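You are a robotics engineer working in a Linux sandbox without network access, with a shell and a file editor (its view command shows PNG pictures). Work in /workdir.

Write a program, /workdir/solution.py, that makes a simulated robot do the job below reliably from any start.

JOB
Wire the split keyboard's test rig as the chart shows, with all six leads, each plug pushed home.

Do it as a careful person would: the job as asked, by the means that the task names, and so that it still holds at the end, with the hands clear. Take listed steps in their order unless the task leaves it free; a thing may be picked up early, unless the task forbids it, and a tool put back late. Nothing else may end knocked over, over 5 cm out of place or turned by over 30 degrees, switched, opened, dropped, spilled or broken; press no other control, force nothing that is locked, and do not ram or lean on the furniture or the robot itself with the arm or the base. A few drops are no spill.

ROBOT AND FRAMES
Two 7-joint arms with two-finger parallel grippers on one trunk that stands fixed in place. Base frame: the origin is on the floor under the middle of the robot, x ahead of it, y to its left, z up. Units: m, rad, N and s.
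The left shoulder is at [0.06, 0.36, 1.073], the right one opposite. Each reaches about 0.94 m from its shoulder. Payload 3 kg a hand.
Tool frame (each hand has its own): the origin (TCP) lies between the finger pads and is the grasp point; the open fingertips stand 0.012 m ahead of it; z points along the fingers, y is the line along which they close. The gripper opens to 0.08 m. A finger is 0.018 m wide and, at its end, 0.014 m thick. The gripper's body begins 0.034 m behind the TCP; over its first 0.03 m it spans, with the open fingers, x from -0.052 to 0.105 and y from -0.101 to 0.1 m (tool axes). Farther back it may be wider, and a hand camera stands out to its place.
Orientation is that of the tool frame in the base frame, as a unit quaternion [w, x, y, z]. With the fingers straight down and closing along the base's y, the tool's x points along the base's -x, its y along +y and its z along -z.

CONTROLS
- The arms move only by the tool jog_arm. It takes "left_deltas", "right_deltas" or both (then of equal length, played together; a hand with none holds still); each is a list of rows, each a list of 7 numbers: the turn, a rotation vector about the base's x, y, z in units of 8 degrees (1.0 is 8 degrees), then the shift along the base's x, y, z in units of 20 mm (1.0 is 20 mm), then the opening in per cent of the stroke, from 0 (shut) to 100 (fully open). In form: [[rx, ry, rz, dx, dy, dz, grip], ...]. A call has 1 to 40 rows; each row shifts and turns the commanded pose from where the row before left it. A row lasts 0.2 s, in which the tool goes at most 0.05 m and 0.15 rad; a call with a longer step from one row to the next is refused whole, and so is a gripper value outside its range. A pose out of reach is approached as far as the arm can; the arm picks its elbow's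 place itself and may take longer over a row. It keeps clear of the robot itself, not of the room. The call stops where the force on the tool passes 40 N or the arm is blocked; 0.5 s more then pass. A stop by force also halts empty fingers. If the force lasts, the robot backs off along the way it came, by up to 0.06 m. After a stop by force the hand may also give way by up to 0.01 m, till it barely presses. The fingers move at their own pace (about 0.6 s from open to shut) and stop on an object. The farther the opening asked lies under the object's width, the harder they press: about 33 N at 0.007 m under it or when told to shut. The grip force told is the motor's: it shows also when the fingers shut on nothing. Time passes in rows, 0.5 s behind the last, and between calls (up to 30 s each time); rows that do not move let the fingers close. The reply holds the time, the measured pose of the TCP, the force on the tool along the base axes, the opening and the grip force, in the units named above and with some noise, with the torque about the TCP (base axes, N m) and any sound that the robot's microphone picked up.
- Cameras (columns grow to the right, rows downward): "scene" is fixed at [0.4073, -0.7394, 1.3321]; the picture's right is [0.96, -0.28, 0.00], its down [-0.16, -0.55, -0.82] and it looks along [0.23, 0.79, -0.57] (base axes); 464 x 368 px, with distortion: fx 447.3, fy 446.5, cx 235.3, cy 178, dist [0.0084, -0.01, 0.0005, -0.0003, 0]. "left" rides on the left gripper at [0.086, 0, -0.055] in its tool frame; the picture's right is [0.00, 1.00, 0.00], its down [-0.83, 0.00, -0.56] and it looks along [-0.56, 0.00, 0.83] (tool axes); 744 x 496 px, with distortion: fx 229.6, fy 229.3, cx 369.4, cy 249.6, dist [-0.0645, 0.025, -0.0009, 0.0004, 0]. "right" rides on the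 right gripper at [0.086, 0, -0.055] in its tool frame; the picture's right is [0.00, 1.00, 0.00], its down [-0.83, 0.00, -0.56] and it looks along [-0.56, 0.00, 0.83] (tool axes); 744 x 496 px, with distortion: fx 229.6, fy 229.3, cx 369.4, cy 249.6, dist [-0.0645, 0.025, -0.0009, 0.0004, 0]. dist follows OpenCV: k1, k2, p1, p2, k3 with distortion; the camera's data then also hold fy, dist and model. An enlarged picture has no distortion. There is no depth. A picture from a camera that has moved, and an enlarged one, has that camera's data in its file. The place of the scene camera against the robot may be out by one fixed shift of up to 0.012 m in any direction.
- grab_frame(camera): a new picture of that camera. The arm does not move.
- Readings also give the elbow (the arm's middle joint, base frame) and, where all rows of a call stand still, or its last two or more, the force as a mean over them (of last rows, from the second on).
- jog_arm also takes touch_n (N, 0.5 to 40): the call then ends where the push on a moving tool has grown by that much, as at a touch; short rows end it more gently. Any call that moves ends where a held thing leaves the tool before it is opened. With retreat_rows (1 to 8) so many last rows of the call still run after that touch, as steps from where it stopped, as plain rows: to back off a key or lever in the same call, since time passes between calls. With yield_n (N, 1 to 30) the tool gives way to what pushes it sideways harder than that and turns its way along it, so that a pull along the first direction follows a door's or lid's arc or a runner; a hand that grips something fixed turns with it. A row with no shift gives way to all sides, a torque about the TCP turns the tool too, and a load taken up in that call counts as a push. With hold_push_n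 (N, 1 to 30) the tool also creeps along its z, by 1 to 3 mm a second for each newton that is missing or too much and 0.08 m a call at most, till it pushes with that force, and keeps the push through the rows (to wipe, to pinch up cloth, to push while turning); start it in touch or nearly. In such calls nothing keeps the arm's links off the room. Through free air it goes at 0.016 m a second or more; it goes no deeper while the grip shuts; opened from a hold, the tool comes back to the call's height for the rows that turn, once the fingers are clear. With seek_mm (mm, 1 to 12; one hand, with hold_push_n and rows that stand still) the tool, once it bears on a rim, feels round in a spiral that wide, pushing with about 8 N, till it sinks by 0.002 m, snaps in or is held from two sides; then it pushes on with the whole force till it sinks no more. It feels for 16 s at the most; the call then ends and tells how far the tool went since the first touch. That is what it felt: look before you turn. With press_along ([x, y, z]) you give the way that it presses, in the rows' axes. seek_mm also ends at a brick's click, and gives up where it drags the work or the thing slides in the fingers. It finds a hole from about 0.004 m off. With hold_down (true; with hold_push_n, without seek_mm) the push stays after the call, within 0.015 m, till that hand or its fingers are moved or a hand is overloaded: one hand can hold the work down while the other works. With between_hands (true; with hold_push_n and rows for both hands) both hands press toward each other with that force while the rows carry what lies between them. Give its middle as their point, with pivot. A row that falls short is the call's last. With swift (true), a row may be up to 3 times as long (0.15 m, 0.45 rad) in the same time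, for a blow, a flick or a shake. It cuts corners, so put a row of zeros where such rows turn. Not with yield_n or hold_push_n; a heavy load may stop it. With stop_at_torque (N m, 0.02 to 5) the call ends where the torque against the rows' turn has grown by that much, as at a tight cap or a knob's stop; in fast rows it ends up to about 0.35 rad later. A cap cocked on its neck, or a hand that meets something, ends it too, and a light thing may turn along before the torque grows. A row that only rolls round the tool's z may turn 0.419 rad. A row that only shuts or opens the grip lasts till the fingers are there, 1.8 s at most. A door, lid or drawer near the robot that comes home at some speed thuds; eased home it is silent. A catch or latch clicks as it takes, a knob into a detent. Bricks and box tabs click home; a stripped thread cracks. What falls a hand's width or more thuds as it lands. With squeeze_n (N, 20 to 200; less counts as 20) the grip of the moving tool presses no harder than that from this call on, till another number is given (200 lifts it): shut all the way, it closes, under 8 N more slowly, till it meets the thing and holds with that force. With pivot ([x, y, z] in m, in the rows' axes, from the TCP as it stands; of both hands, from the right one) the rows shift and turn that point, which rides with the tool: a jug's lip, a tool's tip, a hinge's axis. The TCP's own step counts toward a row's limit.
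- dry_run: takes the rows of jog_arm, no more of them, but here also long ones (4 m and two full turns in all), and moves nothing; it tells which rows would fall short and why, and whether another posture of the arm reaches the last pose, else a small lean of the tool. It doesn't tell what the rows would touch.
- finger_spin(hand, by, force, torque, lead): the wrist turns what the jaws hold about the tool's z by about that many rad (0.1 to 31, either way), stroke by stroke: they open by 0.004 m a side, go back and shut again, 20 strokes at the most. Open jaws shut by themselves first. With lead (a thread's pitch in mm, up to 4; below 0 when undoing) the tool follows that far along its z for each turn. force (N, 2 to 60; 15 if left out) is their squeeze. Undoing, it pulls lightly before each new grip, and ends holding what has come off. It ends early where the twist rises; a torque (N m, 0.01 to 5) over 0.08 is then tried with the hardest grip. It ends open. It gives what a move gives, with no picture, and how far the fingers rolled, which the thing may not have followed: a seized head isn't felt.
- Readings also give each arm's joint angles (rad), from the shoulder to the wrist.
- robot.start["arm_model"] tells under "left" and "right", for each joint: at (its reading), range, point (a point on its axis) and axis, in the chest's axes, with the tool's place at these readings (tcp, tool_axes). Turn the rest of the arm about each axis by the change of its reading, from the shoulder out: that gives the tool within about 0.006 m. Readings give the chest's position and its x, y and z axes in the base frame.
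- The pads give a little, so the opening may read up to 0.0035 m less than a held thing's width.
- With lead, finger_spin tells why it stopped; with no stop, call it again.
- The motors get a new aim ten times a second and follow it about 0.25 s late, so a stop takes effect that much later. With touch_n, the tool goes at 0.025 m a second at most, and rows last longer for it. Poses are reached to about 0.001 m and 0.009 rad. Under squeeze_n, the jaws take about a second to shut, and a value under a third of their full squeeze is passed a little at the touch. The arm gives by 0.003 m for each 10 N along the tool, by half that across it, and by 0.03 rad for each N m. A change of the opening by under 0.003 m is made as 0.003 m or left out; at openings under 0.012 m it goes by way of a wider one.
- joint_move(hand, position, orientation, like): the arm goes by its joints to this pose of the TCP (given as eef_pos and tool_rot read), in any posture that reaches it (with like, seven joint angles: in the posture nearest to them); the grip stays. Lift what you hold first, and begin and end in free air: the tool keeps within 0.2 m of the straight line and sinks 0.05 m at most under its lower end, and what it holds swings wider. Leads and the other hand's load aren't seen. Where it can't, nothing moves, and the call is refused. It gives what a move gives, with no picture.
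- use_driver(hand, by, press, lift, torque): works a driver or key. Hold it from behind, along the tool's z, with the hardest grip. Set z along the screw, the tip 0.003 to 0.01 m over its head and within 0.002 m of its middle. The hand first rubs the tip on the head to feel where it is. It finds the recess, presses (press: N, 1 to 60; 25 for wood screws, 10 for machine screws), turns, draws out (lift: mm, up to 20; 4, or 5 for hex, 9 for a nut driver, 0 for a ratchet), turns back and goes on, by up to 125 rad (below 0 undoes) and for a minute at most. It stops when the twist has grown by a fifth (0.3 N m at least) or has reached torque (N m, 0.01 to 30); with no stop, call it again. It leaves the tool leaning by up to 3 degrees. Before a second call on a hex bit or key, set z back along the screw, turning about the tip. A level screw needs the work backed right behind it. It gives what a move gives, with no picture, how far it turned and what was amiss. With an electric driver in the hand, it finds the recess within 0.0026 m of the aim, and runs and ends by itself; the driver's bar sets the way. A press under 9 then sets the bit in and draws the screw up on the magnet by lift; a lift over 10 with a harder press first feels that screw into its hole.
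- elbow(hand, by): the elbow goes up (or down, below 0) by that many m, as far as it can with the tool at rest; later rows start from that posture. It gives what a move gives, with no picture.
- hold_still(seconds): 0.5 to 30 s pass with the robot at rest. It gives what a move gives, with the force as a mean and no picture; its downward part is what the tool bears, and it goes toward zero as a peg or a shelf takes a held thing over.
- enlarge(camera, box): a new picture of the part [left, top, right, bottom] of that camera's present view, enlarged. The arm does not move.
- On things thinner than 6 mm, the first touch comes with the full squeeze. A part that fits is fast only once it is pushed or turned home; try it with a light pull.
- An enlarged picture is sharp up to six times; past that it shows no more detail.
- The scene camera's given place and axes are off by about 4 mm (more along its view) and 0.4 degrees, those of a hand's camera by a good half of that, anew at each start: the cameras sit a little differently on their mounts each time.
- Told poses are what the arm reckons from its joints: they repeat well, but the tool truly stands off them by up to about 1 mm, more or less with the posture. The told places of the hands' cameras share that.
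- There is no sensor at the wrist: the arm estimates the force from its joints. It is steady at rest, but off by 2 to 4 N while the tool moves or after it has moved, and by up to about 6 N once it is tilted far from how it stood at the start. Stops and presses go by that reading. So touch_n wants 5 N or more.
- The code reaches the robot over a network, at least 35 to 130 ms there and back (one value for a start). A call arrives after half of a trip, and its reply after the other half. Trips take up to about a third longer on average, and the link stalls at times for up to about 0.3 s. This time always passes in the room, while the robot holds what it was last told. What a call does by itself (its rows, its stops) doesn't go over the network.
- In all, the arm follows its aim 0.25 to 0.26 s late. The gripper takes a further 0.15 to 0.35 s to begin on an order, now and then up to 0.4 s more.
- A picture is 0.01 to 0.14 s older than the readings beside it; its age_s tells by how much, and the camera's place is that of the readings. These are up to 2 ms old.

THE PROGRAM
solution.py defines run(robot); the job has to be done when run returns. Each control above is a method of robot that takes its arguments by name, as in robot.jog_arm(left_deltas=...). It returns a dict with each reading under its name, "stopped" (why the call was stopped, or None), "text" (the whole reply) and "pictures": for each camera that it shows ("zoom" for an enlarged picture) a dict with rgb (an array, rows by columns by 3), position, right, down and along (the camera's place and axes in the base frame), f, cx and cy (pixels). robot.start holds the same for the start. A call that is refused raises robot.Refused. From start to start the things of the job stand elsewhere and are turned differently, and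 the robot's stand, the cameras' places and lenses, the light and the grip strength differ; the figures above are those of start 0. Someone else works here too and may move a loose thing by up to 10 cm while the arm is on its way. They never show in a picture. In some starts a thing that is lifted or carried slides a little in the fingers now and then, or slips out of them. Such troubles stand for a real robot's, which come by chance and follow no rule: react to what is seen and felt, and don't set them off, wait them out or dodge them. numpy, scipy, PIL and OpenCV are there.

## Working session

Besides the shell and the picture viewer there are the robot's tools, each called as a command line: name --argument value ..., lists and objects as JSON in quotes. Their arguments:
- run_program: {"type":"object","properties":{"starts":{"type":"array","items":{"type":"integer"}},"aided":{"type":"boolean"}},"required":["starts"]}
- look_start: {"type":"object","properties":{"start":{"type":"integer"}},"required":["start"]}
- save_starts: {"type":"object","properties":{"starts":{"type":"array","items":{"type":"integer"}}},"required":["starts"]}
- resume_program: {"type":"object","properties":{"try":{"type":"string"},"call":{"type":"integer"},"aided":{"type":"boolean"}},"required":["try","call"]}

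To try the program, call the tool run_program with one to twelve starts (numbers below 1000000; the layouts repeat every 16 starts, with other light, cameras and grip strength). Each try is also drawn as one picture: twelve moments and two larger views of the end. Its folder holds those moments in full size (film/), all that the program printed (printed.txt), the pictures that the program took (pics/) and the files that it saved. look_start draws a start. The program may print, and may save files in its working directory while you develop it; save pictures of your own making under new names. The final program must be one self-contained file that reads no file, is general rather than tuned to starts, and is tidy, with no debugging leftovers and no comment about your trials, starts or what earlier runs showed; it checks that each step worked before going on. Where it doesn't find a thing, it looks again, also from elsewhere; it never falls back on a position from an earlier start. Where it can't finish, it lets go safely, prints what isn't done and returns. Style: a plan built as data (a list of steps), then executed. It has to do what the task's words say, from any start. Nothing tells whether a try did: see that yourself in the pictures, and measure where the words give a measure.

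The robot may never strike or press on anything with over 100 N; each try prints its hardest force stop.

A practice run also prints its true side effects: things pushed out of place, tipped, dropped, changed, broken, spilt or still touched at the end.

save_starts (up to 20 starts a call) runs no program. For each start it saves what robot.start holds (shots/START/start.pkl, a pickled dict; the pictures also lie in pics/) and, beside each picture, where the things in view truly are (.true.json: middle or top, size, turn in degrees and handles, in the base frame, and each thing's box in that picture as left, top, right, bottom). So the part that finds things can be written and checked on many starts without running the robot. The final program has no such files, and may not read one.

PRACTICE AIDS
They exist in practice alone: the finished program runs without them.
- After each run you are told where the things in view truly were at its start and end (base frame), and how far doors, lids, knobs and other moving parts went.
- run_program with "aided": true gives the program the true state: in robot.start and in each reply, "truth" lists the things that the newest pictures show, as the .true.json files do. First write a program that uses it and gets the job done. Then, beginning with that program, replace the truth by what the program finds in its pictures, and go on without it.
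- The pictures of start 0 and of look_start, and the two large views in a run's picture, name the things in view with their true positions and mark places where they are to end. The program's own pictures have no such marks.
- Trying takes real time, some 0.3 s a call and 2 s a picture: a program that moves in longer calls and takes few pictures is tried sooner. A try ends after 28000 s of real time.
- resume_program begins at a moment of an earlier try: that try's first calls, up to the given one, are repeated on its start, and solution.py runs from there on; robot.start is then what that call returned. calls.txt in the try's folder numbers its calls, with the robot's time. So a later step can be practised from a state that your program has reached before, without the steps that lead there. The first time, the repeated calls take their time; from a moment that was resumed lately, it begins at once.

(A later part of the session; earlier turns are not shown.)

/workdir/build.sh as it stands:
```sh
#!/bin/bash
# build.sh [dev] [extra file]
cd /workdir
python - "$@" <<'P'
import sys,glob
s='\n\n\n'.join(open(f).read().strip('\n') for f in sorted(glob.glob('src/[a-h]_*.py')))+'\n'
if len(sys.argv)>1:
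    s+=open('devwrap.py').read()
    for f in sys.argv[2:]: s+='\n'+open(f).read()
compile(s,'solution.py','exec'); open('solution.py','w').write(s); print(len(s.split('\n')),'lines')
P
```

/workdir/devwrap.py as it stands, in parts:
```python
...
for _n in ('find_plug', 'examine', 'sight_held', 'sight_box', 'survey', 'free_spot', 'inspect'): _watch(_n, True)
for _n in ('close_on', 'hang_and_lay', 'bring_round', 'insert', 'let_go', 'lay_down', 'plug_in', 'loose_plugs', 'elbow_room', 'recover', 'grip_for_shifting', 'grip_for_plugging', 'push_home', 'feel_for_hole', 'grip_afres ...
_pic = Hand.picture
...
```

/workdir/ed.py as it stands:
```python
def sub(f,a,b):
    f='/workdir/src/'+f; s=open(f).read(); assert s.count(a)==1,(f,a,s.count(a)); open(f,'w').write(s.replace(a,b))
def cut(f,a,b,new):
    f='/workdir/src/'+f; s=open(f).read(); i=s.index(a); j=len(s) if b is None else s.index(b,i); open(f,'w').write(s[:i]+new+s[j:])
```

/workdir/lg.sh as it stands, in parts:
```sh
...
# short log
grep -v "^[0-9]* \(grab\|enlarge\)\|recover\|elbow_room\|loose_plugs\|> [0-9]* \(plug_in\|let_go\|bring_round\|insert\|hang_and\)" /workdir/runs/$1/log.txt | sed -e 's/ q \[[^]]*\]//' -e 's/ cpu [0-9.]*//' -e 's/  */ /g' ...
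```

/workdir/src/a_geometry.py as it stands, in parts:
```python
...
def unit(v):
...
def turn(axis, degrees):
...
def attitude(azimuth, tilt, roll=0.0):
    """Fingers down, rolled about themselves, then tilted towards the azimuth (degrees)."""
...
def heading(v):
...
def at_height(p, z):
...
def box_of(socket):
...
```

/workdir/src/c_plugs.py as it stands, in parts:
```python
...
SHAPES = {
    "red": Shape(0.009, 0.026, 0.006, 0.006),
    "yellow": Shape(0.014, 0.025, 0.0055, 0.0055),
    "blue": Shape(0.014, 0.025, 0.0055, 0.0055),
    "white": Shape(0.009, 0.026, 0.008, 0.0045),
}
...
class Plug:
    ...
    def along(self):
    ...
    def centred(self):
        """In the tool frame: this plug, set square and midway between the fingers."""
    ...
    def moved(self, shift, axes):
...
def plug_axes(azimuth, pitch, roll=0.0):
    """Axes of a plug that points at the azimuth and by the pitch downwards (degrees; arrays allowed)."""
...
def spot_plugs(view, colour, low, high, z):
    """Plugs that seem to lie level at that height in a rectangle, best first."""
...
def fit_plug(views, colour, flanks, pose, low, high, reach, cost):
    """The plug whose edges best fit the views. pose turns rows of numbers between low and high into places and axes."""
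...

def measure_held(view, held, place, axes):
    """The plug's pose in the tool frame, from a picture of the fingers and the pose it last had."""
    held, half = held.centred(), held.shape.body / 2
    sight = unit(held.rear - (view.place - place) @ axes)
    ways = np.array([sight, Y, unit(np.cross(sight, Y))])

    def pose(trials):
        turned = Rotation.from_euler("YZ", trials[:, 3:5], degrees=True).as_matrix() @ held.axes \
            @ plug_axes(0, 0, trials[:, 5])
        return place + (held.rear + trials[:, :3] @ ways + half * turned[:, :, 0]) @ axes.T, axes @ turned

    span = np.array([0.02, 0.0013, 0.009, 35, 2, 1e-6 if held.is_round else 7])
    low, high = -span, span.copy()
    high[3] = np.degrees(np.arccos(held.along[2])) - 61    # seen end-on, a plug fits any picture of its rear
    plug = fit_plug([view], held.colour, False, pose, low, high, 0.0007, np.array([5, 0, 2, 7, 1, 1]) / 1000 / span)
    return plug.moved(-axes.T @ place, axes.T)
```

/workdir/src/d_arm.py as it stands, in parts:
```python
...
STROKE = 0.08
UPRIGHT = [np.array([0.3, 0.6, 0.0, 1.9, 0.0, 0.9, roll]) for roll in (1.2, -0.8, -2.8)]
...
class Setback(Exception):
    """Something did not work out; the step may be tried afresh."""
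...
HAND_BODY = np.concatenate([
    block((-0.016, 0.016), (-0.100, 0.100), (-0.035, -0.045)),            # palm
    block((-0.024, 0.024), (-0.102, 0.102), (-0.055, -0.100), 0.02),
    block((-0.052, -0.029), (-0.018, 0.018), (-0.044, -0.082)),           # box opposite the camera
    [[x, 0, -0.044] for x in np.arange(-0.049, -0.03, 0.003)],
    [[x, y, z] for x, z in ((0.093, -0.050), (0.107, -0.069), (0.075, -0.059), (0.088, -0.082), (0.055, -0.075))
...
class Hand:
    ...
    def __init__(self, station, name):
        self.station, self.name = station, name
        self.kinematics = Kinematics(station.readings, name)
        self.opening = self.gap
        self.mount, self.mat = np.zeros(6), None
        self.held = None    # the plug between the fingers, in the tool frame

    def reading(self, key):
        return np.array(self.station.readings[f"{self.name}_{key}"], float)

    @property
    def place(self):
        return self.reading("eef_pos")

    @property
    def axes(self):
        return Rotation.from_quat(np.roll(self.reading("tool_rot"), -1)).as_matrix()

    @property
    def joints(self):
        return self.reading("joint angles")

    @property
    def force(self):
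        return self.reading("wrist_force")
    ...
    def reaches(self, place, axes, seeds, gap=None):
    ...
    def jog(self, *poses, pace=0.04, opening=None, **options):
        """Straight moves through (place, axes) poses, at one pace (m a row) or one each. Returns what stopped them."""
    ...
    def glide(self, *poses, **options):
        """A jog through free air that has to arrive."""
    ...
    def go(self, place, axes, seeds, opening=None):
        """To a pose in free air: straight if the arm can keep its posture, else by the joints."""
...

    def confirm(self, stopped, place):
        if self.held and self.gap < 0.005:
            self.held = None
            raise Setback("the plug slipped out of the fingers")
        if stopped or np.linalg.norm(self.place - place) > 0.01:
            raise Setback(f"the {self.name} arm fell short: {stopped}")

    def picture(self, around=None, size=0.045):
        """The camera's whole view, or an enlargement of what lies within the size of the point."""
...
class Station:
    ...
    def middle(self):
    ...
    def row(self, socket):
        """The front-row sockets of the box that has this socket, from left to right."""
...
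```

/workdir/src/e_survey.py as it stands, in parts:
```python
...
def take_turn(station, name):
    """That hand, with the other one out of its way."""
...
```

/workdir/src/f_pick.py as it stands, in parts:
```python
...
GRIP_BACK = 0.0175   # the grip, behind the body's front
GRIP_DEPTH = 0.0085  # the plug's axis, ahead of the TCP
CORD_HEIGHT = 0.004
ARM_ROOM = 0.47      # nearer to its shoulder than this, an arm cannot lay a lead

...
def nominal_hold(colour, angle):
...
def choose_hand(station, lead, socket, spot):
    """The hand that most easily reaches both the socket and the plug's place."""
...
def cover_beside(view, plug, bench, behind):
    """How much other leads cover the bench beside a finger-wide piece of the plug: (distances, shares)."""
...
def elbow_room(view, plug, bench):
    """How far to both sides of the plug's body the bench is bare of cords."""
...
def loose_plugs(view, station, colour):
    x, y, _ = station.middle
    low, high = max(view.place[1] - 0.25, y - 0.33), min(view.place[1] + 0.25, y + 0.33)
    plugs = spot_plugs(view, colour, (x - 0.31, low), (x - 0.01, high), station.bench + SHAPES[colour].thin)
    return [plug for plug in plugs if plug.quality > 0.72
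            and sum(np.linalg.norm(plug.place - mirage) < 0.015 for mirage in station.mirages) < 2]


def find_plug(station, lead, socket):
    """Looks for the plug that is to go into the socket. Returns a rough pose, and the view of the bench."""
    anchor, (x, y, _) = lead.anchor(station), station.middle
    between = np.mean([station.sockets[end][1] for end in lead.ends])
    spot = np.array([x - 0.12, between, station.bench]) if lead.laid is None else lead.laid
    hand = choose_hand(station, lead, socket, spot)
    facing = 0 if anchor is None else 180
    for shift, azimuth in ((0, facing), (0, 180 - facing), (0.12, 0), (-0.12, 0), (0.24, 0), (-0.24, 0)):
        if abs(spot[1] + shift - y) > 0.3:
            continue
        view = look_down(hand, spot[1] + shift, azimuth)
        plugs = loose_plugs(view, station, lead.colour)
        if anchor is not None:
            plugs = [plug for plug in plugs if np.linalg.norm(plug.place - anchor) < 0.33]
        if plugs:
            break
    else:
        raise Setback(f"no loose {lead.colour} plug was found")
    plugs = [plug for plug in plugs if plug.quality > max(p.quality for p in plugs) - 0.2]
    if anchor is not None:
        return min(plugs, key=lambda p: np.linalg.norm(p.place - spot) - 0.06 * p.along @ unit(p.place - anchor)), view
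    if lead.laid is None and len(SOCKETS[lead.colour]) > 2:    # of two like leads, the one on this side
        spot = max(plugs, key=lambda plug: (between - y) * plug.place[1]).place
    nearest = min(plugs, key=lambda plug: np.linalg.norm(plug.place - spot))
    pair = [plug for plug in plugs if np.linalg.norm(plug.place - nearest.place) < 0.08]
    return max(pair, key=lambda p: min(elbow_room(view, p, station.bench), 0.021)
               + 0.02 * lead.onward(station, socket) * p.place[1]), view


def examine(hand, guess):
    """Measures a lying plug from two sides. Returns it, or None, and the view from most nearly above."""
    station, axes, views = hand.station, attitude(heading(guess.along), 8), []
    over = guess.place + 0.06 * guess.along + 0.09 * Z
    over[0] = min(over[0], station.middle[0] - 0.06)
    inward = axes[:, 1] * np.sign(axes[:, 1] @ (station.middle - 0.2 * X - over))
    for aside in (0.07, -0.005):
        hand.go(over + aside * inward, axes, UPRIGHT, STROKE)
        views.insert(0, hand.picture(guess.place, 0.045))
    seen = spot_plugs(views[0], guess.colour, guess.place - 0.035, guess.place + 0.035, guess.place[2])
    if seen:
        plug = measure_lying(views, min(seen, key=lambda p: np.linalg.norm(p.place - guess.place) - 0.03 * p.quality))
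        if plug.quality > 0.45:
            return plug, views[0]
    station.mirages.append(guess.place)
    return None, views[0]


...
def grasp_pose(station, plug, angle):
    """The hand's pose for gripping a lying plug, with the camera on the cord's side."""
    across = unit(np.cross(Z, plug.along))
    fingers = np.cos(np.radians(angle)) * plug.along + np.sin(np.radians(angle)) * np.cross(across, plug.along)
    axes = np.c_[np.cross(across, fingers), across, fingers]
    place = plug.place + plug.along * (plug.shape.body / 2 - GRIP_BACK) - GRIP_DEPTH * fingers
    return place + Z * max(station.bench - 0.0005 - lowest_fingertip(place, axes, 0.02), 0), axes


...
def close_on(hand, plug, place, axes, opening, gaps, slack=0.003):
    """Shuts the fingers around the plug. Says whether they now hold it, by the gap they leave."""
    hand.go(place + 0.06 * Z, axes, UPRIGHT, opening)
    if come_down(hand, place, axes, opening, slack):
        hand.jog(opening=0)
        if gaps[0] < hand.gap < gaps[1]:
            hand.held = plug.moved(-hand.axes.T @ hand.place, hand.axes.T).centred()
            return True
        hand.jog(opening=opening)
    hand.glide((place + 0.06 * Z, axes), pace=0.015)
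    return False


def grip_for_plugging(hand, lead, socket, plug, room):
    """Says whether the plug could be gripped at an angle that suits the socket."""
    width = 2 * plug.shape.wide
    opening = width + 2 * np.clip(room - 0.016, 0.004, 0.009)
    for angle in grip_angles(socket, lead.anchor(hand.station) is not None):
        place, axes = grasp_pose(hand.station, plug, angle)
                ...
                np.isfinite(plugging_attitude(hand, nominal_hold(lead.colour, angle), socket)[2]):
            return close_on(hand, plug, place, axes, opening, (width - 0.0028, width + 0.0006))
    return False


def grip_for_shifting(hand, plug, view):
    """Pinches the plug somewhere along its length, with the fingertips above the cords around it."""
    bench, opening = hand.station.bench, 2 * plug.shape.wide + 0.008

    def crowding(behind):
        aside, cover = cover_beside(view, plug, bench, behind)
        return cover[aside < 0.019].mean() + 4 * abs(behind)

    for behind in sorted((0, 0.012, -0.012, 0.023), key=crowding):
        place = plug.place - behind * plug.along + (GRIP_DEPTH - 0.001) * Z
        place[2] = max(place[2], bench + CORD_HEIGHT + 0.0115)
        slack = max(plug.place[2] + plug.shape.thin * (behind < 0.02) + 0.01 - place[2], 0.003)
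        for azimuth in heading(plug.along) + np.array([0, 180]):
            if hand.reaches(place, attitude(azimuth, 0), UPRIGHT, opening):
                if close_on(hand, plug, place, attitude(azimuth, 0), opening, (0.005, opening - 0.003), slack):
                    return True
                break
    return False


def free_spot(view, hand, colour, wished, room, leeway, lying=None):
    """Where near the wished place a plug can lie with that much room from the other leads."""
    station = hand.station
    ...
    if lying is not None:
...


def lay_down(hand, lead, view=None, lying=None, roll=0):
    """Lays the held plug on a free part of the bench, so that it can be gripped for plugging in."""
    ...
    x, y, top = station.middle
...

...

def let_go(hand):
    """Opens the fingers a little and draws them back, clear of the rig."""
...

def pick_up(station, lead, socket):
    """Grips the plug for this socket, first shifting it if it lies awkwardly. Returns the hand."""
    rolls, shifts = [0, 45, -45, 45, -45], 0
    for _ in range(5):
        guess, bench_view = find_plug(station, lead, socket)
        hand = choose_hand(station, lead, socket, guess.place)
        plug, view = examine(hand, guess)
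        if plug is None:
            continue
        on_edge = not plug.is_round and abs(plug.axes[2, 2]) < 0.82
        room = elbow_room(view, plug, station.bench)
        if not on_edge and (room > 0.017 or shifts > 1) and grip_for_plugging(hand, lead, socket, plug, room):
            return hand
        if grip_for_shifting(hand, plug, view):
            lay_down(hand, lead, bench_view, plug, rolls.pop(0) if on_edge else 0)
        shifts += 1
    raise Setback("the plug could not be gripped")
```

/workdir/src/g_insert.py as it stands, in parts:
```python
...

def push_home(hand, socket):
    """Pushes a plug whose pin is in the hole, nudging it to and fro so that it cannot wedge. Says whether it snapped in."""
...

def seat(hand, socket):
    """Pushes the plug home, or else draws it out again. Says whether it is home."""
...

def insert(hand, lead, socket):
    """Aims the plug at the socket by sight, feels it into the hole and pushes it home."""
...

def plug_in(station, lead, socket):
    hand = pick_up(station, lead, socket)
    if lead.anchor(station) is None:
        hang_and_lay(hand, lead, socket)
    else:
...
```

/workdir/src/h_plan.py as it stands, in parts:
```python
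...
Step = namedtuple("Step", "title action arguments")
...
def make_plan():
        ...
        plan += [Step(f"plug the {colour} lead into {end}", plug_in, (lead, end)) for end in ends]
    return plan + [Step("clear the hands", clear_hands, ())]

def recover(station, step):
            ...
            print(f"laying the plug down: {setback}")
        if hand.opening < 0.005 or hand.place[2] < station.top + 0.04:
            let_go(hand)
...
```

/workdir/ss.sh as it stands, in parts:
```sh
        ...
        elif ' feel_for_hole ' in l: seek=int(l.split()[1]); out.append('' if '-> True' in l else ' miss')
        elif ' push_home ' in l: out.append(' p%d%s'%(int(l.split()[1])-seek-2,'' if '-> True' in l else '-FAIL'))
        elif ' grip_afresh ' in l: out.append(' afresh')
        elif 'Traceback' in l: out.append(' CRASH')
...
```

```bash
cd /workdir && cp -r src old/src_016b && python - <<'P'
from ed import *
# ---- plugs
sub('c_plugs.py','''    @property
    def tip(self):''','''    @property
    def roll(self):
        """By how many degrees a flat plug is tipped on to its edge."""
        return 0 if self.is_round else np.degrees(np.arctan(self.axes[2, 1] / (self.axes[2, 2] + 1e-9)))

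    @property
    def tip(self):''')
sub('c_plugs.py','''def measure_held(''','''def measure_standing(views, colour, mouth):
    """The plug that stands upright in the socket with this mouth."""
    def pose(trials):
        return mouth + SHAPES[colour].body / 2 * Z + trials[:, :3], plug_axes(0, 90 + 0 * trials[:, 0])

    return fit_plug(views, colour, True, pose, [-0.003, -0.003, -0.003], [0.003, 0.003, 0.009], 0.002, np.zeros(3))


def measure_held(''')
# ---- arm
sub('d_arm.py','''        self.held = None    # the plug between the fingers, in the tool frame
''','''        self.held = None    # the plug between the fingers, in the tool frame
        self.width = 0.0    # the gap that it left when it was gripped
''')
sub('d_arm.py','if self.held and self.gap < 0.005:','if self.held and self.gap < 0.4 * self.width:')
sub('d_arm.py','''    def confirm(self''','''    def hold(self, plug):
        self.held, self.width = plug, self.gap

    def confirm(self''')
# ---- pick
sub('f_pick.py','''    low, high = max(view.place[1] - 0.25, y - 0.33), min(view.place[1] + 0.25, y + 0.33)
    plugs = spot_plugs(view, colour, (x - 0.31, low), (x - 0.01, high), station.bench + SHAPES[colour].thin)
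    return [plug for plug in plugs if plug.quality > 0.72
''','''    low, high = max(view.place[1] - 0.25, y - 0.36), min(view.place[1] + 0.25, y + 0.36)
    plugs = spot_plugs(view, colour, (x - 0.33, low), (x + 0.05, high), station.bench + SHAPES[colour].thin)
    return [plug for plug in plugs if plug.quality > 0.72 and (plug.place[0] < x - 0.015 or abs(plug.place[1] - y) > 0.26)
''')
sub('f_pick.py','''    if anchor is not None:
        return min(plugs, key=lambda p: np.linalg.norm(p.place - spot) - 0.06 * p.along @ unit(p.place - anchor)), view
''','''
    def doubt(plug):    # two plugs side by side are those of a lead that has not been touched yet
        twins = sum(np.linalg.norm(p.place - plug.place) < 0.07 and p.along @ plug.along > 0.95 for p in plugs)
        return np.linalg.norm(plug.place - spot) - 0.06 * plug.along @ unit(plug.place - anchor) + 0.2 * twins

    if anchor is not None:
        return min(plugs, key=doubt), view
''')
sub('f_pick.py','''    over[0] = min(over[0], station.middle[0] - 0.06)
    inward = axes[:, 1] * np.sign(axes[:, 1] @ (station.middle - 0.2 * X - over))
    for aside in (0.07, -0.005):
        hand.go(over + aside * inward, axes, UPRIGHT, STROKE)
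''','''    inward = axes[:, 1] * np.sign(axes[:, 1] @ (station.middle - 0.2 * X - over))
    places = over + np.outer([0.07, -0.005], inward)
    foremost = places[:, 0].max() + (HAND_BODY @ axes[0]).max()
    for place in places - X * max(foremost - station.middle[0] + 0.01, 0):    # cords arch over the rig
        hand.go(place, axes, UPRIGHT, STROKE)
''')
sub('f_pick.py','''    place = plug.place + plug.along * (plug.shape.body / 2 - GRIP_BACK) - GRIP_DEPTH * fingers
''','''    place = plug.place + plug.along * (plug.shape.body / 2 - GRIP_BACK) - GRIP_DEPTH * fingers
    place[2] += 0.005 * np.sin(np.radians(abs(plug.roll)))    # room to press it flat
''')
sub('f_pick.py','''        if gaps[0] < hand.gap < gaps[1]:
            hand.held = plug.moved(-hand.axes.T @ hand.place, hand.axes.T).centred()
            return True
''','''        held = plug.moved(-hand.axes.T @ hand.place, hand.axes.T).centred()
        if hand.gap > gaps[1] and not plug.is_round:    # caught by its edges, it rolls flat when pressed on the bench
            for step in (-0.013, 0.013):
                hand.jog((hand.place + step * Z, hand.axes), pace=0.003)
        if gaps[0] < hand.gap < gaps[1]:
            hand.hold(held)
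            return True
''')
sub('f_pick.py','''            return close_on(hand, plug, place, axes, opening, (width - 0.0028, width + 0.0006))''',
'''            gaps = width - 0.0028, width + (0.0006 if plug.is_round else -0.0002)
            return close_on(hand, plug, place, axes, opening, gaps)''')
cut('f_pick.py','def grip_for_shifting','def free_spot','''def grip_for_shifting(hand, plug, view):
    """Pinches the plug somewhere along its length, above the cords around it, or else its own cord."""
    bench, opening = hand.station.bench, 2 * plug.shape.wide + 0.008

    def crowding(behind):
        aside, cover = cover_beside(view, plug, bench, behind)
        return cover[aside < 0.019].mean() + 4 * abs(behind)

    for behind in sorted((0, 0.012, -0.012, 0.023), key=crowding) + [0.04, 0.06]:
        place = plug.place - behind * plug.along + (GRIP_DEPTH - 0.001) * Z
        lowest, gaps = (CORD_HEIGHT, (0.005, opening - 0.003)) if behind < 0.03 else (0, (0.0008, 0.005))
        place[2] = max(place[2] - CORD_HEIGHT + lowest, bench + lowest + 0.0115)
        slack = max(plug.place[2] + plug.shape.thin * (behind < 0.02) + 0.01 - place[2], 0.003)
        for azimuth in heading(plug.along) + np.array([0, 180]):
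            if hand.reaches(place, attitude(azimuth, 0), UPRIGHT, opening):
                if close_on(hand, plug, place, attitude(azimuth, 0), opening, gaps, slack):
                    return True
                break
    return False


''')
cut('f_pick.py','def lay_down','def let_go','''def resting_place(hand, lead, lying):
    """Where the held plug is best laid with its cord drawn out, a point that it is to point away from, and the
    sense in which it has to roll to lie flat."""
    station, anchor, here = hand.station, lead.anchor(hand.station), hand.place[1]
    x, y, _ = station.middle
    sense = -np.sign(lying.roll) if lying and abs(lying.roll) > TIPPED else 0
    if anchor is not None:    # a flat plug rolls with the direction in which its cord leaves the socket
        if sense and abs(lying.roll) > 70 and abs(here - anchor[1]) > 0.03:
            sense = np.sign(anchor[1] - here)
        aside = np.clip(here - anchor[1] + 0.07 * sense, -0.1, 0.1) if sense or hand.held.is_round else 0
        return np.array([x - 0.19, anchor[1] + aside, station.bench]), anchor, sense
    if lying and lying.along[0] > 0.3:
        wished = np.array([x - 0.09, np.clip(here, y - 0.2, y + 0.2), station.bench])
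        return wished, wished - X, sense
    tail = np.array([x - 0.15, here if lying or lead.laid is None else lead.laid[1], station.bench])
    side = np.sign(y - tail[1] + (0.12 * lying.along[1] if lying else 0))
    wished = tail + side * (0.08 if lying else 0.18) * Y
    return wished, wished - side * Y, sense


def lay_down(hand, lead, view=None, lying=None, roll=0):
    """Lays the held plug on a free part of the bench, so that it can be gripped for plugging in."""
    station, held = hand.station, hand.held
    wished, tail, sense = resting_place(hand, lead, lying)
    tilt = np.clip(np.degrees(np.arcsin(held.along[2])), 0, 25) * (lying is None)

    def hold_over(point):
        tool = attitude(heading(point - tail) + 180 * (held.along[0] > 0), tilt)
        over = at_height(point - tool @ held.place, station.top + 0.07)
        hand.glide((at_height(hand.place, max(hand.place[2], over[2])), hand.axes), (over, hand.axes), pace=0.02)
        hand.go(over, tool, UPRIGHT)
        return over, tool

    if view is None:
        hold_over(wished)
        view = hand.picture()
    spot = free_spot(view, hand, lead.colour, wished, 0.036, 0.2 if lead.anchor(station) is None else 0.12, lying)
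    above, axes = hold_over(spot)
    axes = turn(unit((spot - tail) * [1, 1, 0]), sense * roll) @ axes
    place = at_height(above, station.bench + 0.018 + 0.0008 * abs(sense * roll))
    hand.glide((above, axes), (place + 0.025 * Z, axes), pace=0.02)
    hand.jog((place, axes), pace=0.003, touch_n=7)
    lead.laid = spot
    let_go(hand)


''')
cut('f_pick.py','def pick_up',None,'''def pick_up(station, lead, socket):
    """Grips the plug for this socket, first shifting it if it lies awkwardly. Returns the hand."""
    shifts = 0
    for _ in range(5):
        guess, bench_view = find_plug(station, lead, socket)
        hand = choose_hand(station, lead, socket, guess.place)
        plug, view = examine(hand, guess)
        if plug is None:
            continue
        room = elbow_room(view, plug, station.bench)
        if abs(plug.roll) < TIPPED and (room > 0.017 or shifts > 1) and grip_for_plugging(hand, lead, socket, plug, room):
            return hand
        if grip_for_shifting(hand, plug, view):
            lay_down(hand, lead, bench_view, plug, 45 if shifts and abs(plug.roll) > 60 else 0)
        shifts += 1
    raise Setback("the plug could not be gripped")
''')
sub('f_pick.py','''ARM_ROOM = 0.47''','''TIPPED = 38          # rolled by more degrees than this, a flat plug cannot be gripped by its narrow sides
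ARM_ROOM = 0.47''')
# ---- insert
cut('g_insert.py','def push_home','def insert','''def push(hand, upright, force, lowest):
    """Pushes down with that force, keeping the plug upright and nudging it so that it cannot wedge.
    Says whether it snapped in."""
    station, ahead = hand.station, unit(hand.axes[:, 2] * [1, 1, 0])
    down = -Z - 0.2 * unit((hand.place - hand.shoulder) * [1, 1, 0])    # aimed straight down, the arm pushes outward too
    hand.jog((hand.place + 0.015 * down, hand.axes), pace=0.001, touch_n=7)
    aim, idle, step, nudges = hand.place, hand.force[2], 0.006 * down, [0.002, 0.002, -0.006, -0.002]
    for _ in range(20):
        if "snap" in station.heard or hand.place[2] < lowest:
            break
        aim += step
        if hand.jog((hand.place + step, hand.axes), pace=0.003):
            return "snap" in station.heard
        lean, missing = (upright - hand.place) @ ahead, force - (hand.force[2] - idle)
        if abs(lean) > 0.0025:
            step = np.clip(lean, -0.003, 0.003) * ahead
        elif missing > 1.5:
            step = min(missing / 2000, 0.0025) * down
        elif nudges:
            step = nudges.pop(0) * ahead
        else:
            break
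    hand.jog((2 * hand.place - aim, hand.axes), pace=0.006)    # takes the strain off
    return "snap" in station.heard


def regrip(hand, place, shape):
    """Lets the plug stand in its socket by itself, and shuts the fingers on it again from that place."""
    hand.held = None
    hand.jog(opening=2 * shape.wide + 0.008)
    hand.glide((place, hand.axes), pace=0.004)
    hand.jog(opening=0)


def seat(hand, socket, touch):
    """Pushes the plug home by its body, then by its shoulder, where the fingers cannot slip; failing that, draws it
    out again. Says whether it is home."""
    mouth, shape = hand.station.sockets[socket], hand.held.shape
    hold = nominal_hold(hand.held.colour, np.degrees(np.arccos(-hand.axes[2, 2])))
    for _ in range(2):
        if push(hand, touch, 19, touch[2] - shape.pin - 0.002):
            return True
        neck = mouth + (shape.body + 0.009) * Z - hand.axes @ [-0.009, 0, 0.010]
        regrip(hand, neck, shape)
        if push(hand, neck, 30, neck[2] - 0.013):
            return True
        touch = mouth - hand.axes @ hold.tip
        regrip(hand, touch + (0.005 - shape.pin) * Z, shape)
        if hand.gap < shape.wide:
            raise Setback("the plug fell out of the socket")
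        hand.hold(hold)
    return bool(hand.jog((hand.place + 0.01 * Z, hand.axes), pace=0.001, touch_n=12))


''')
sub('g_insert.py','seat(hand, socket):','seat(hand, socket, touch):')
sub('g_insert.py','''def plug_in(station, lead, socket):
    hand =''','''def plug_in(station, lead, socket):
    if socket in station.filled:
        return
    hand =''')
open('src/g_insert.py','a').write('''

def inspect(station):
    """Looks whether the plugs still stand in their sockets, and stops counting those that do not."""
    for box, name in (("left", "left"), ("tester", "left"), ("right", "right")):
        hand, centre, views = take_turn(station, name), station.row(box).mean(0), []
        for aside in (0.05, -0.05):
            hand.go(centre + [-0.16, SIDE[name] * aside, 0.12], attitude(0, 10), UPRIGHT, STROKE)
            views.append(hand.picture(centre + [0.01, 0, 0.02], 0.075))
        for colour, sockets in SOCKETS.items():
            for socket in station.filled.intersection(sockets):
                if box_of(socket) == box:
                    measure_standing(views, colour, station.sockets[socket])
''')
sub('h_plan.py','''    return plan + [Step("clear''','''    return plan + [Step("inspect the wiring", inspect, ()), Step("clear''')
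P
sed -i "s/'push_home', 'feel_for_hole', 'grip_afresh'/'push', 'seat', 'feel_for_hole', 'regrip', 'measure_standing', 'resting_place'/" devwrap.py
sed -i "s/elif ' push_home ' in l: out.append(' p%d%s'%(int(l.split()\[1\])-seek-2,'' if '-> True' in l else '-FAIL'))/elif ' push \[' in l: out.append(' p%d%s'%(int(l.split()[1])-seek-2,'' if '-> True' in l else '-FAIL')); seek=int(l.split()[1])/; s/elif ' grip_afresh ' in l: out.append(' afresh')/elif ' regrip ' in l: out.append(' regrip'); seek=int(l.split()[1])/" ss.sh
sed -i 's/push_home/push \\[/g' sl.sh; cat sl.sh | head -3 | cut -c1-250
cat > exp.py <<'P'
_push0 = push
def push(hand, upright, force, lowest):
    if force < 20 and not getattr(hand.station, '_forced', None) == len(hand.station.filled):
        hand.station._forced = len(hand.station.filled)
        return _push0(hand, upright, 8, lowest)
    return _push0(hand, upright, force, lowest)
P
./build.sh dev exp.py && python undef.py | head
```

```text
#!/bin/bash
/workdir/lg.sh $1 $2 $3 260 | grep "==\|!!\|STOP\|went\|heard\|examine\|sight_held\|REFUS\|grip_for_shifting\|push \[\|free_spot${4:+\|$4}" | sed -e 's/examine \[.*\] ->/examine/' -e 's/ F \[[^]]*\]//' -e 's/free_spot.*->/spot/' -e 's/sight_held \[[a
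1509 lines
unused: []
```

```bash
cd /workdir && python - <<'P'
from ed import *
sub('h_plan.py','station.top + 0.04:','station.top + 0.055:')
P
./build.sh dev exp.py
```

```text
1509 lines
```

run_program --starts '[50,55,56,57]' --aided true

```text
start 50: the program ran to its end; ended at 1242 s after 745 calls; force stops 0; side effects: none; picture: runs/018_start50/film.png
truly, at the start (base frame, m): yellow scan lead middle [0.58, 0.218, 0.743]; yellow plug middle [0.686, 0.242, 0.745], turned -88.0 degrees; yellow plug middle [0.687, 0.2, 0.745], turned -88.0 degrees; red power lead middle [0.599, 0.111, 0.743]; red plug middle [0.703, 0.138, 0.746], turned -87.0 degrees; red plug middle [0.705, 0.096, 0.746], turned -87.0 degrees; blue link lead middle [0.597, 0.046, 0.743]; blue plug middle [0.704, 0.065, 0.745], turned -91.0 degrees; blue plug middle [0.703, 0.023, 0.745], turned -91.0 degrees; white usb lead middle [0.613, -0.085, 0.745]; white plug middle [0.705, -0.034, 0.744], turned -72.0 degrees; white plug middle [0.718, -0.075, 0.744], turned -72.0 degrees; red power lead middle [0.519, -0.074, 0.742]; red plug middle [0.625, -0.062, 0.746], turned -95.0 degrees; red plug middle [0.621, -0.103, 0.746], turned -95.0 degrees; yellow scan lead middle [0.557, -0.216, 0.743]
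truly, at the end (base frame, m): yellow scan lead middle [0.797, 0.105, 0.808]; yellow plug middle [0.791, 0.035, 0.791], turned 99.0 degrees; yellow plug middle [0.791, 0.172, 0.791], turned -6.0 degrees; red power lead middle [0.859, 0.113, 0.818]; red plug middle [0.833, 0.014, 0.793], turned 95.0 degrees; red plug middle [0.791, 0.212, 0.793], turned -45.0 degrees; blue link lead middle [0.795, -0.009, 0.81]; blue plug middle [0.791, -0.11, 0.791], turned 174.0 degrees; blue plug middle [0.791, 0.09, 0.791], turned 81.0 degrees; white usb lead middle [0.799, 0.033, 0.803]; white plug middle [0.791, -0.01, 0.794], turned 91.0 degrees; white plug middle [0.791, 0.13, 0.793], turned -91.0 degrees; red power lead middle [0.774, -0.137, 0.785]; red plug middle [0.648, -0.082, 0.746], turned -75.0 degrees; red plug middle [0.791, -0.227, 0.793], turned 159.0 degrees; yellow scan lead middle [0.813, -0.135, 0.815]
plug the red lead into tester POWER R: the plug sits too crooked for its socket
plug the red lead into tester POWER R: the left arm fell short: None
laying the plug down: the left arm fell short: None
plug the red lead into tester POWER R: the left arm has no clear way
solution.py:1366: UserWarning: Gimbal lock detected. Setting third angle to zero since it is not possible to uniquely determine all angles.
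  measure_standing(views, colour, station.sockets[socket])
Not done: plug the red lead into tester POWER R

start 55: the program ran to its end; ended at 1284 s after 826 calls; force stops 0; side effects: none; picture: runs/018_start55/film.png
truly, at the start (base frame, m): yellow scan lead middle [0.643, 0.176, 0.743]; yellow plug middle [0.745, 0.214, 0.745], turned -81.0 degrees; yellow plug middle [0.752, 0.172, 0.745], turned -81.0 degrees; red power lead middle [0.546, 0.005, 0.743]; red plug middle [0.642, 0.048, 0.746], turned -72.0 degrees; red plug middle [0.653, 0.011, 0.746], turned -84.0 degrees; blue link lead middle [0.569, -0.054, 0.743]; blue plug middle [0.677, -0.035, 0.745], turned -88.0 degrees; blue plug middle [0.675, -0.076, 0.745], turned -92.0 degrees; white usb lead middle [0.537, -0.126, 0.742]; white plug middle [0.644, -0.118, 0.744], turned -98.0 degrees; white plug middle [0.638, -0.16, 0.744], turned -98.0 degrees; red power lead middle [0.52, -0.21, 0.743]; red plug middle [0.625, -0.195, 0.746], turned -93.0 degrees; red plug middle [0.623, -0.236, 0.746], turned -93.0 degrees; yellow scan lead middle [0.474, -0.317, 0.742]
truly, at the end (base frame, m): yellow scan lead middle [0.732, -0.033, 0.807]; yellow plug middle [0.741, -0.065, 0.791], turned -51.0 degrees; yellow plug middle [0.741, 0.072, 0.791], turned -81.0 degrees; red power lead middle [0.809, 0.017, 0.816]; red plug middle [0.783, -0.086, 0.794], turned 113.0 degrees; red plug middle [0.741, 0.111, 0.794], turned -33.0 degrees; blue link lead middle [0.753, -0.122, 0.825]; blue plug middle [0.741, -0.01, 0.791], turned 90.0 degrees; blue plug middle [0.735, -0.219, 0.791], turned -87.0 degrees; white usb lead middle [0.68, -0.094, 0.773]; white plug middle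 [0.741, -0.111, 0.794], turned 92.0 degrees; white plug middle [0.551, -0.135, 0.748], turned -27.0 degrees; red power lead middle [0.803, -0.239, 0.812]; red plug middle [0.736, -0.336, 0.794], turned 180.0 degrees; red plug middle [0.783, -0.134, 0.793], turned 97.0 degrees; yellow scan lead middle [0.766, -0.242, 0.823]
plug the white lead into left USB: the plug could not be gripped
plug the white lead into left USB: the plug could not be gripped
plug the white lead into left USB: the plug could not be gripped
solution.py:1366: UserWarning: Gimbal lock detected. Setting third angle to zero since it is not possible to uniquely determine all angles.
  measure_standing(views, colour, station.sockets[socket])
Not done: plug the white lead into left USB

start 56: the program ran to its end; ended at 1054 s after 618 calls; force stops 0; side effects: none; picture: runs/018_start56/film.png
truly, at the start (base frame, m): yellow scan lead middle [0.56, 0.118, 0.744]; yellow plug middle [0.642, 0.189, 0.745], turned -62.0 degrees; yellow plug middle [0.664, 0.153, 0.745], turned -61.0 degrees; red power lead middle [0.548, 0.071, 0.744]; red plug middle [0.657, 0.079, 0.746], turned -90.0 degrees; red plug middle [0.646, 0.042, 0.746], turned -96.0 degrees; blue link lead middle [0.553, -0.01, 0.743]; blue plug middle [0.661, 0.001, 0.745], turned -96.0 degrees; blue plug middle [0.657, -0.041, 0.745], turned -95.0 degrees; white usb lead middle [0.546, -0.09, 0.742]; white plug middle [0.653, -0.092, 0.744], turned -102.0 degrees; white plug middle [0.644, -0.133, 0.744], turned -102.0 degrees; red power lead middle [0.552, -0.244, 0.743]; red plug middle [0.648, -0.198, 0.746], turned -76.0 degrees; red plug middle [0.658, -0.239, 0.746], turned -76.0 degrees; yellow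 scan lead middle [0.566, -0.364, 0.742]
truly, at the end (base frame, m): yellow scan lead middle [0.734, 0.056, 0.8]; yellow plug middle [0.741, -0.015, 0.791], turned 99.0 degrees; yellow plug middle [0.741, 0.122, 0.791], turned 9.0 degrees; red power lead middle [0.812, 0.074, 0.822]; red plug middle [0.783, -0.036, 0.794], turned 83.0 degrees; red plug middle [0.741, 0.162, 0.793], turned 106.0 degrees; blue link lead middle [0.748, -0.054, 0.811]; blue plug middle [0.745, -0.167, 0.791], turned -175.0 degrees; blue plug middle [0.741, 0.04, 0.791], turned 81.0 degrees; white usb lead middle [0.753, -0.007, 0.807]; white plug middle [0.741, -0.06, 0.794], turned 91.0 degrees; white plug middle [0.741, 0.08, 0.794], turned -91.0 degrees; red power lead middle [0.78, -0.192, 0.822]; red plug middle [0.746, -0.284, 0.793], turned -163.0 degrees; red plug middle [0.783, -0.084, 0.793], turned 93.0 degrees; yellow scan lead middle [0.761, -0.174, 0.819]
solution.py:1366: UserWarning: Gimbal lock detected. Setting third angle to zero since it is not possible to uniquely determine all angles.
  measure_standing(views, colour, station.sockets[socket])
All six leads are plugged in.

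start 57: the program ran to its end; ended at 1061 s after 629 calls; force stops 2, the hardest at 40 N; side effects: none; picture: runs/018_start57/film.png
truly, at the start (base frame, m): yellow scan lead middle [0.617, 0.287, 0.743]; yellow plug middle [0.695, 0.363, 0.745], turned -56.0 degrees; yellow plug middle [0.718, 0.328, 0.745], turned -57.0 degrees; red power lead middle [0.568, 0.231, 0.744]; red plug middle [0.673, 0.249, 0.746], turned -92.0 degrees; red plug middle [0.672, 0.206, 0.746], turned -92.0 degrees; blue link lead middle [0.589, 0.158, 0.743]; blue plug middle [0.697, 0.171, 0.745], turned -95.0 degrees; blue plug middle [0.693, 0.129, 0.745], turned -95.0 degrees; white usb lead middle [0.593, 0.086, 0.742]; white plug middle [0.698, 0.071, 0.744], turned -109.0 degrees; white plug middle [0.684, 0.032, 0.744], turned -109.0 degrees; red power lead middle [0.561, -0.007, 0.743]; red plug middle [0.666, -0.025, 0.746], turned -111.0 degrees; red plug middle [0.651, -0.064, 0.746], turned -111.0 degrees; yellow scan lead middle [0.598, -0.16, 0.743]
truly, at the end (base frame, m): yellow scan lead middle [0.798, 0.189, 0.807]; yellow plug middle [0.791, 0.272, 0.791], turned -45.0 degrees; red power lead middle [0.856, 0.214, 0.811]; red plug middle [0.791, 0.312, 0.793], turned 32.0 degrees; blue link lead middle [0.797, 0.1, 0.811]; blue plug middle [0.791, -0.01, 0.791], turned -135.0 degrees; white usb lead middle [0.787, 0.16, 0.803]; white plug middle [0.791, 0.09, 0.794], turned 90.0 degrees; red power lead middle [0.859, -0.031, 0.818]; red plug middle [0.791, -0.127, 0.793], turned -144.0 degrees; red plug middle [0.833, 0.066, 0.794], turned 101.0 degrees; yellow scan lead middle [0.817, -0.031, 0.819]; yellow plug middle [0.791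, -0.082, 0.791], turned 173.0 degrees; yellow plug middle [0.791, 0.045, 0.791], turned 83.0 degrees; scrap tray middle [0.616, 0.47, 0.752], turned -90.0 degrees; walnut cover middle [0.716, 0.67, 0.79], turned -90.0 degrees
plug the red lead into left POWER: the plug slipped out of the fingers
solution.py:1366: UserWarning: Gimbal lock detected. Setting third angle to zero since it is not possible to uniquely determine all angles.
  measure_standing(views, colour, station.sockets[socket])
All six leads are plugged in.
```

```bash
cd /workdir; ./ss.sh '018_*'; for s in 50 55 56 57; do grep measure_standing runs/018_start$s/log.txt | sed -e 's/.*\] \(red\|white\|blue\|yellow\) \(\[.*\]\)\] -> <[a-z]* \(\[.*\]\) az.* q/\1 \2 \3 /' | python -c "
import sys,re,numpy as np
o=[]
for l in sys.stdin:
    v=[float(x) for x in re.findall(r'-?\d+\.\d*',l)]
    c=l.split()[0]; o.append('%s(%.1f %.1f %.1f q%.2f)'%(c[0],*((np.array(v[3:6])-v[:3])*1000-[0,0,13 if c in('red','white') else 12.5]),v[6]))
print(' '.join(o))"; done
```

```text
# 018_start50
36 red t POWER L: p8-FAIL regrip p3 | 84 red l POWER: p7-FAIL regrip p3 | 124 red t POWER R: sh sh miss miss !!the plug sits too crooked for its socket RECOVER201 | 211 red t POWER R: !!the left arm fell short: None RECOVER230 thud@233 | 234 red t POWER R: sh sh !!the left arm has no clear way RECOVER287 | 287 red r POWER: p6-FAIL regrip p3 | 332 white t USB: sh sh p5-FAIL regrip p3 | 413 white l USB: p7-FAIL regrip p4 | 454 yellow t SCAN L: p9-FAIL regrip p3 | 502 yellow l SCAN: p6-FAIL regrip p3 | 542 yellow t SCAN R: p6-FAIL regrip p3 | 587 yellow r SCAN: p9-FAIL regrip p3 | 630 blue l LINK: p7-FAIL regrip p3 | 684 blue r LINK: p6-FAIL regrip p3 INSPECT723
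# 018_start55
34 red t POWER L: p5-FAIL regrip p13 | 86 red l POWER: p5-FAIL regrip p4 | 125 red t POWER R: p5-FAIL regrip p3 | p3 | 197 white t USB: p5-FAIL regrip p3 | 240 white l USB: sh sh sh sh sh !!the plug could not be gripped RECOVER336 | 336 white l USB: sh sh sh sh sh !!the plug could not be gripped RECOVER431 | 431 white l USB: sh sh sh sh sh !!the plug could not be gripped RECOVER526 | 526 yellow t SCAN L: sh sh p5-FAIL regrip p3 | 608 yellow l SCAN: p6-FAIL regrip p3 | 647 yellow t SCAN R: p5-FAIL regrip p3 | 691 yellow r SCAN: p5-FAIL regrip p2 | 729 blue l LINK: p6-FAIL regrip p5 | 775 blue r LINK: p3 INSPECT804
# 018_start56
34 red t POWER L: miss p6-FAIL regrip p4 | 87 red l POWER: sh p14-FAIL regrip p4 | 154 red t POWER R: p11-FAIL regrip p3 | 204 red r POWER: p5-FAIL regrip p2 | 242 white t USB: p5-FAIL regrip p3 | 285 white l USB: p5-FAIL regrip p3 | 323 yellow t SCAN L: p5-FAIL regrip p3 | 366 yellow l SCAN: p5-FAIL regrip p3 | 404 yellow t SCAN R: g- sh p6-FAIL regrip p3 | 468 yellow r SCAN: p5-FAIL regrip p2 | 506 blue l LINK: p5-FAIL regrip p3 | 549 blue r LINK: p5-FAIL regrip p3 INSPECT596
# 018_start57
36 red t POWER L: p6-FAIL regrip p3 | 82 red l POWER: sh F40@115 !!the plug slipped out of the fingers RECOVER116 | 118 red l POWER: p6-FAIL regrip p3 | 158 red t POWER R: p6-FAIL regrip p4 | 203 red r POWER: p6-FAIL regrip p4 | 243 white t USB: p5-FAIL regrip p3 | 286 white l USB: p6-FAIL regrip p6 | 329 yellow t SCAN L: F40@342 p5-FAIL regrip p3 | 373 yellow l SCAN: p7-FAIL regrip p3 | 418 yellow t SCAN R: p5-FAIL regrip p3 | 464 yellow r SCAN: p9-FAIL regrip p3 | 506 blue l LINK: p11-FAIL regrip p3 | 567 blue r LINK: p7-FAIL regrip p3 INSPECT608
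r(-2.0 1.7 -1.4 q0.46) y(-1.9 2.0 3.0 q0.66) w(-2.2 2.1 1.6 q0.40) b(-2.7 2.9 3.3 q0.31) r(-2.6 1.5 2.1 q0.72) y(-2.4 1.0 3.2 q0.60) y(-1.5 2.2 2.8 q0.68) w(-2.1 1.9 1.6 q0.43) r(-1.9 1.8 2.0 q0.53) y(-2.5 1.6 3.0 q0.60) b(-1.9 1.2 -1.6 q0.30)
r(0.7 1.0 -3.0 q0.36) y(2.2 1.5 -0.1 q0.65) b(1.4 0.6 0.3 q0.33) r(-0.2 0.5 -0.5 q0.69) r(-0.5 0.4 -0.1 q0.39) y(-0.2 0.4 0.5 q0.69) y(0.0 0.6 0.1 q0.57) w(-0.9 -0.4 0.0 q0.35) r(0.9 1.8 0.8 q0.65) y(0.8 1.0 0.7 q0.65) b(-0.1 0.5 -3.0 q0.45)
r(0.3 0.0 1.2 q0.42) y(0.1 0.1 1.9 q0.67) w(0.3 0.1 0.5 q0.50) b(-0.3 0.5 2.2 q0.37) r(-3.0 1.2 2.4 q0.72) r(-3.0 1.5 2.4 q0.67) y(-1.6 1.5 3.0 q0.62) y(-2.3 0.6 3.2 q0.60) w(-2.5 0.9 1.8 q0.50) r(-0.3 0.4 -1.7 q0.54) y(-1.1 0.2 2.9 q0.63) b(-0.5 0.0 -1.9 q0.35)
r(0.1 0.5 -3.0 q0.40) y(0.8 0.6 0.8 q0.62) w(0.4 1.3 -0.2 q0.46) b(0.1 0.6 0.6 q0.10) r(-1.0 0.2 0.8 q0.66) r(-1.4 0.3 0.6 q0.59) y(-0.9 0.0 5.5 q0.61) y(-0.6 0.2 1.5 q0.67) w(-0.8 0.3 0.5 q0.45) r(0.5 0.6 -2.7 q0.61) y(0.7 0.2 1.1 q0.63) b(-0.1 0.2 -3.0 q0.26)
```

```bash
cd /workdir && ./sl.sh 018_start55 225 435 "resting_place" | sed -e 's/resting_place.*->/rest/' | grep -v "^ > [0-9]* shift True" | cut -c1-120
```

```text
 > 230 push False
234 t392 r 16 [0.7332, -0.1117, 0.8259] gap 0.0048 STOP: touch T7
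237 t394 r 1 [0.7325, -0.1112, 0.8214] gap 0.0048 heard: snap
 > 238 push True
== 240 white left USB]
 > 250 examine [<white [ 0.5181 -0.1457 0.749 ] az-157 p1.5 r-87 q0.83>
 > 254 resting_place [right held([-0.6938 -0. 7.1484] ang 88.6 q0.00) white <white [ 0.5181 -0.1457 0.749 ] az-157 p1.5 
 > 254 spot [ 0.5508 -0.1114 0.7421]
 > 269 examine [<white [ 0.5465 -0.1116 0.751 ] az-149 p8.2 r-91 q0.82>
 > 273 resting_place [right held([0.2604 0. 8.3382] ang 81.8 q0.00) white <white [ 0.5465 -0.1116 0.751 ] az-149 p8.2 r-
 > 273 spot [ 0.5508 -0.1805 0.7421]
 > 288 examine [<white [ 0.5406 -0.1692 0.7483] az-130 p0.1 r91 q0.81>
 > 292 resting_place [right held([-0.2208 0. 7.7777] ang 89.8 q0.00) white <white [ 0.5406 -0.1692 0.7483] az-130 p0.1 r
 > 292 spot [ 0.5508 -0.1116 0.7421]
 > 307 examine [<white [ 0.5471 -0.1396 0.7508] az-130 p0.1 r-55 q0.77>
 > 311 resting_place [right held([-0.0737 0. 7.3876] ang 90.2 q0.00) white <white [ 0.5471 -0.1396 0.7508] az-130 p0.1 r
 > 311 spot [ 0.5493 -0.111 0.7421]
 > 326 examine [<white [ 0.5445 -0.1099 0.752 ] az-151 p12.0 r88 q0.79>
 > 330 resting_place [right held([-0.409 0. 7.3964] ang 78.2 q0.00) white <white [ 0.5445 -0.1099 0.752 ] az-151 p12.0 r
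 > 330 spot [ 0.5508 -0.179 0.7421]
== 336 white left USB]
 > 345 examine [<white [ 0.5393 -0.162 0.7504] az-133 p-0.8 r-68 q0.72>
 > 349 resting_place [right held([0.5266 0. 7.6766] ang 91.0 q0.00) white <white [ 0.5393 -0.162 0.7504] az-133 p-0.8 r-
 > 349 spot [ 0.5508 -0.1112 0.7421]
 > 364 examine [<white [ 0.5481 -0.1103 0.7517] az-151 p10.1 r-91 q0.80>
 > 368 resting_place [right held([ 0.2081 -0. 7.4025] ang 80.1 q0.00) white <white [ 0.5481 -0.1103 0.7517] az-151 p10.1
 > 368 spot [ 0.5508 -0.1804 0.7421]
 > 383 examine [<white [ 0.5399 -0.1603 0.7492] az-136 p0.4 r94 q0.80>
 > 387 resting_place [right held([0.5499 0. 8.1934] ang 90.0 q0.00) white <white [ 0.5399 -0.1603 0.7492] az-136 p0.4 r9
 > 387 spot [ 0.5478 -0.1125 0.7421]
 > 402 examine [<white [ 0.5441 -0.1313 0.7511] az-141 p2.9 r-71 q0.75>
 > 406 resting_place [right held([-0.6475 -0. 7.4319] ang 87.5 q0.00) white <white [ 0.5441 -0.1313 0.7511] az-141 p2.9 
 > 406 spot [ 0.5508 -0.1117 0.7421]
 > 421 examine [<white [ 0.544 -0.1294 0.7502] az-144 p4.3 r-85 q0.83>
 > 425 resting_place [right held([-0.4402 -0. 7.3725] ang 86.0 q0.00) white <white [ 0.544 -0.1294 0.7502] az-144 p4.3 r
 > 425 spot [ 0.5508 -0.1116 0.7421]
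== 431 white left USB]
```

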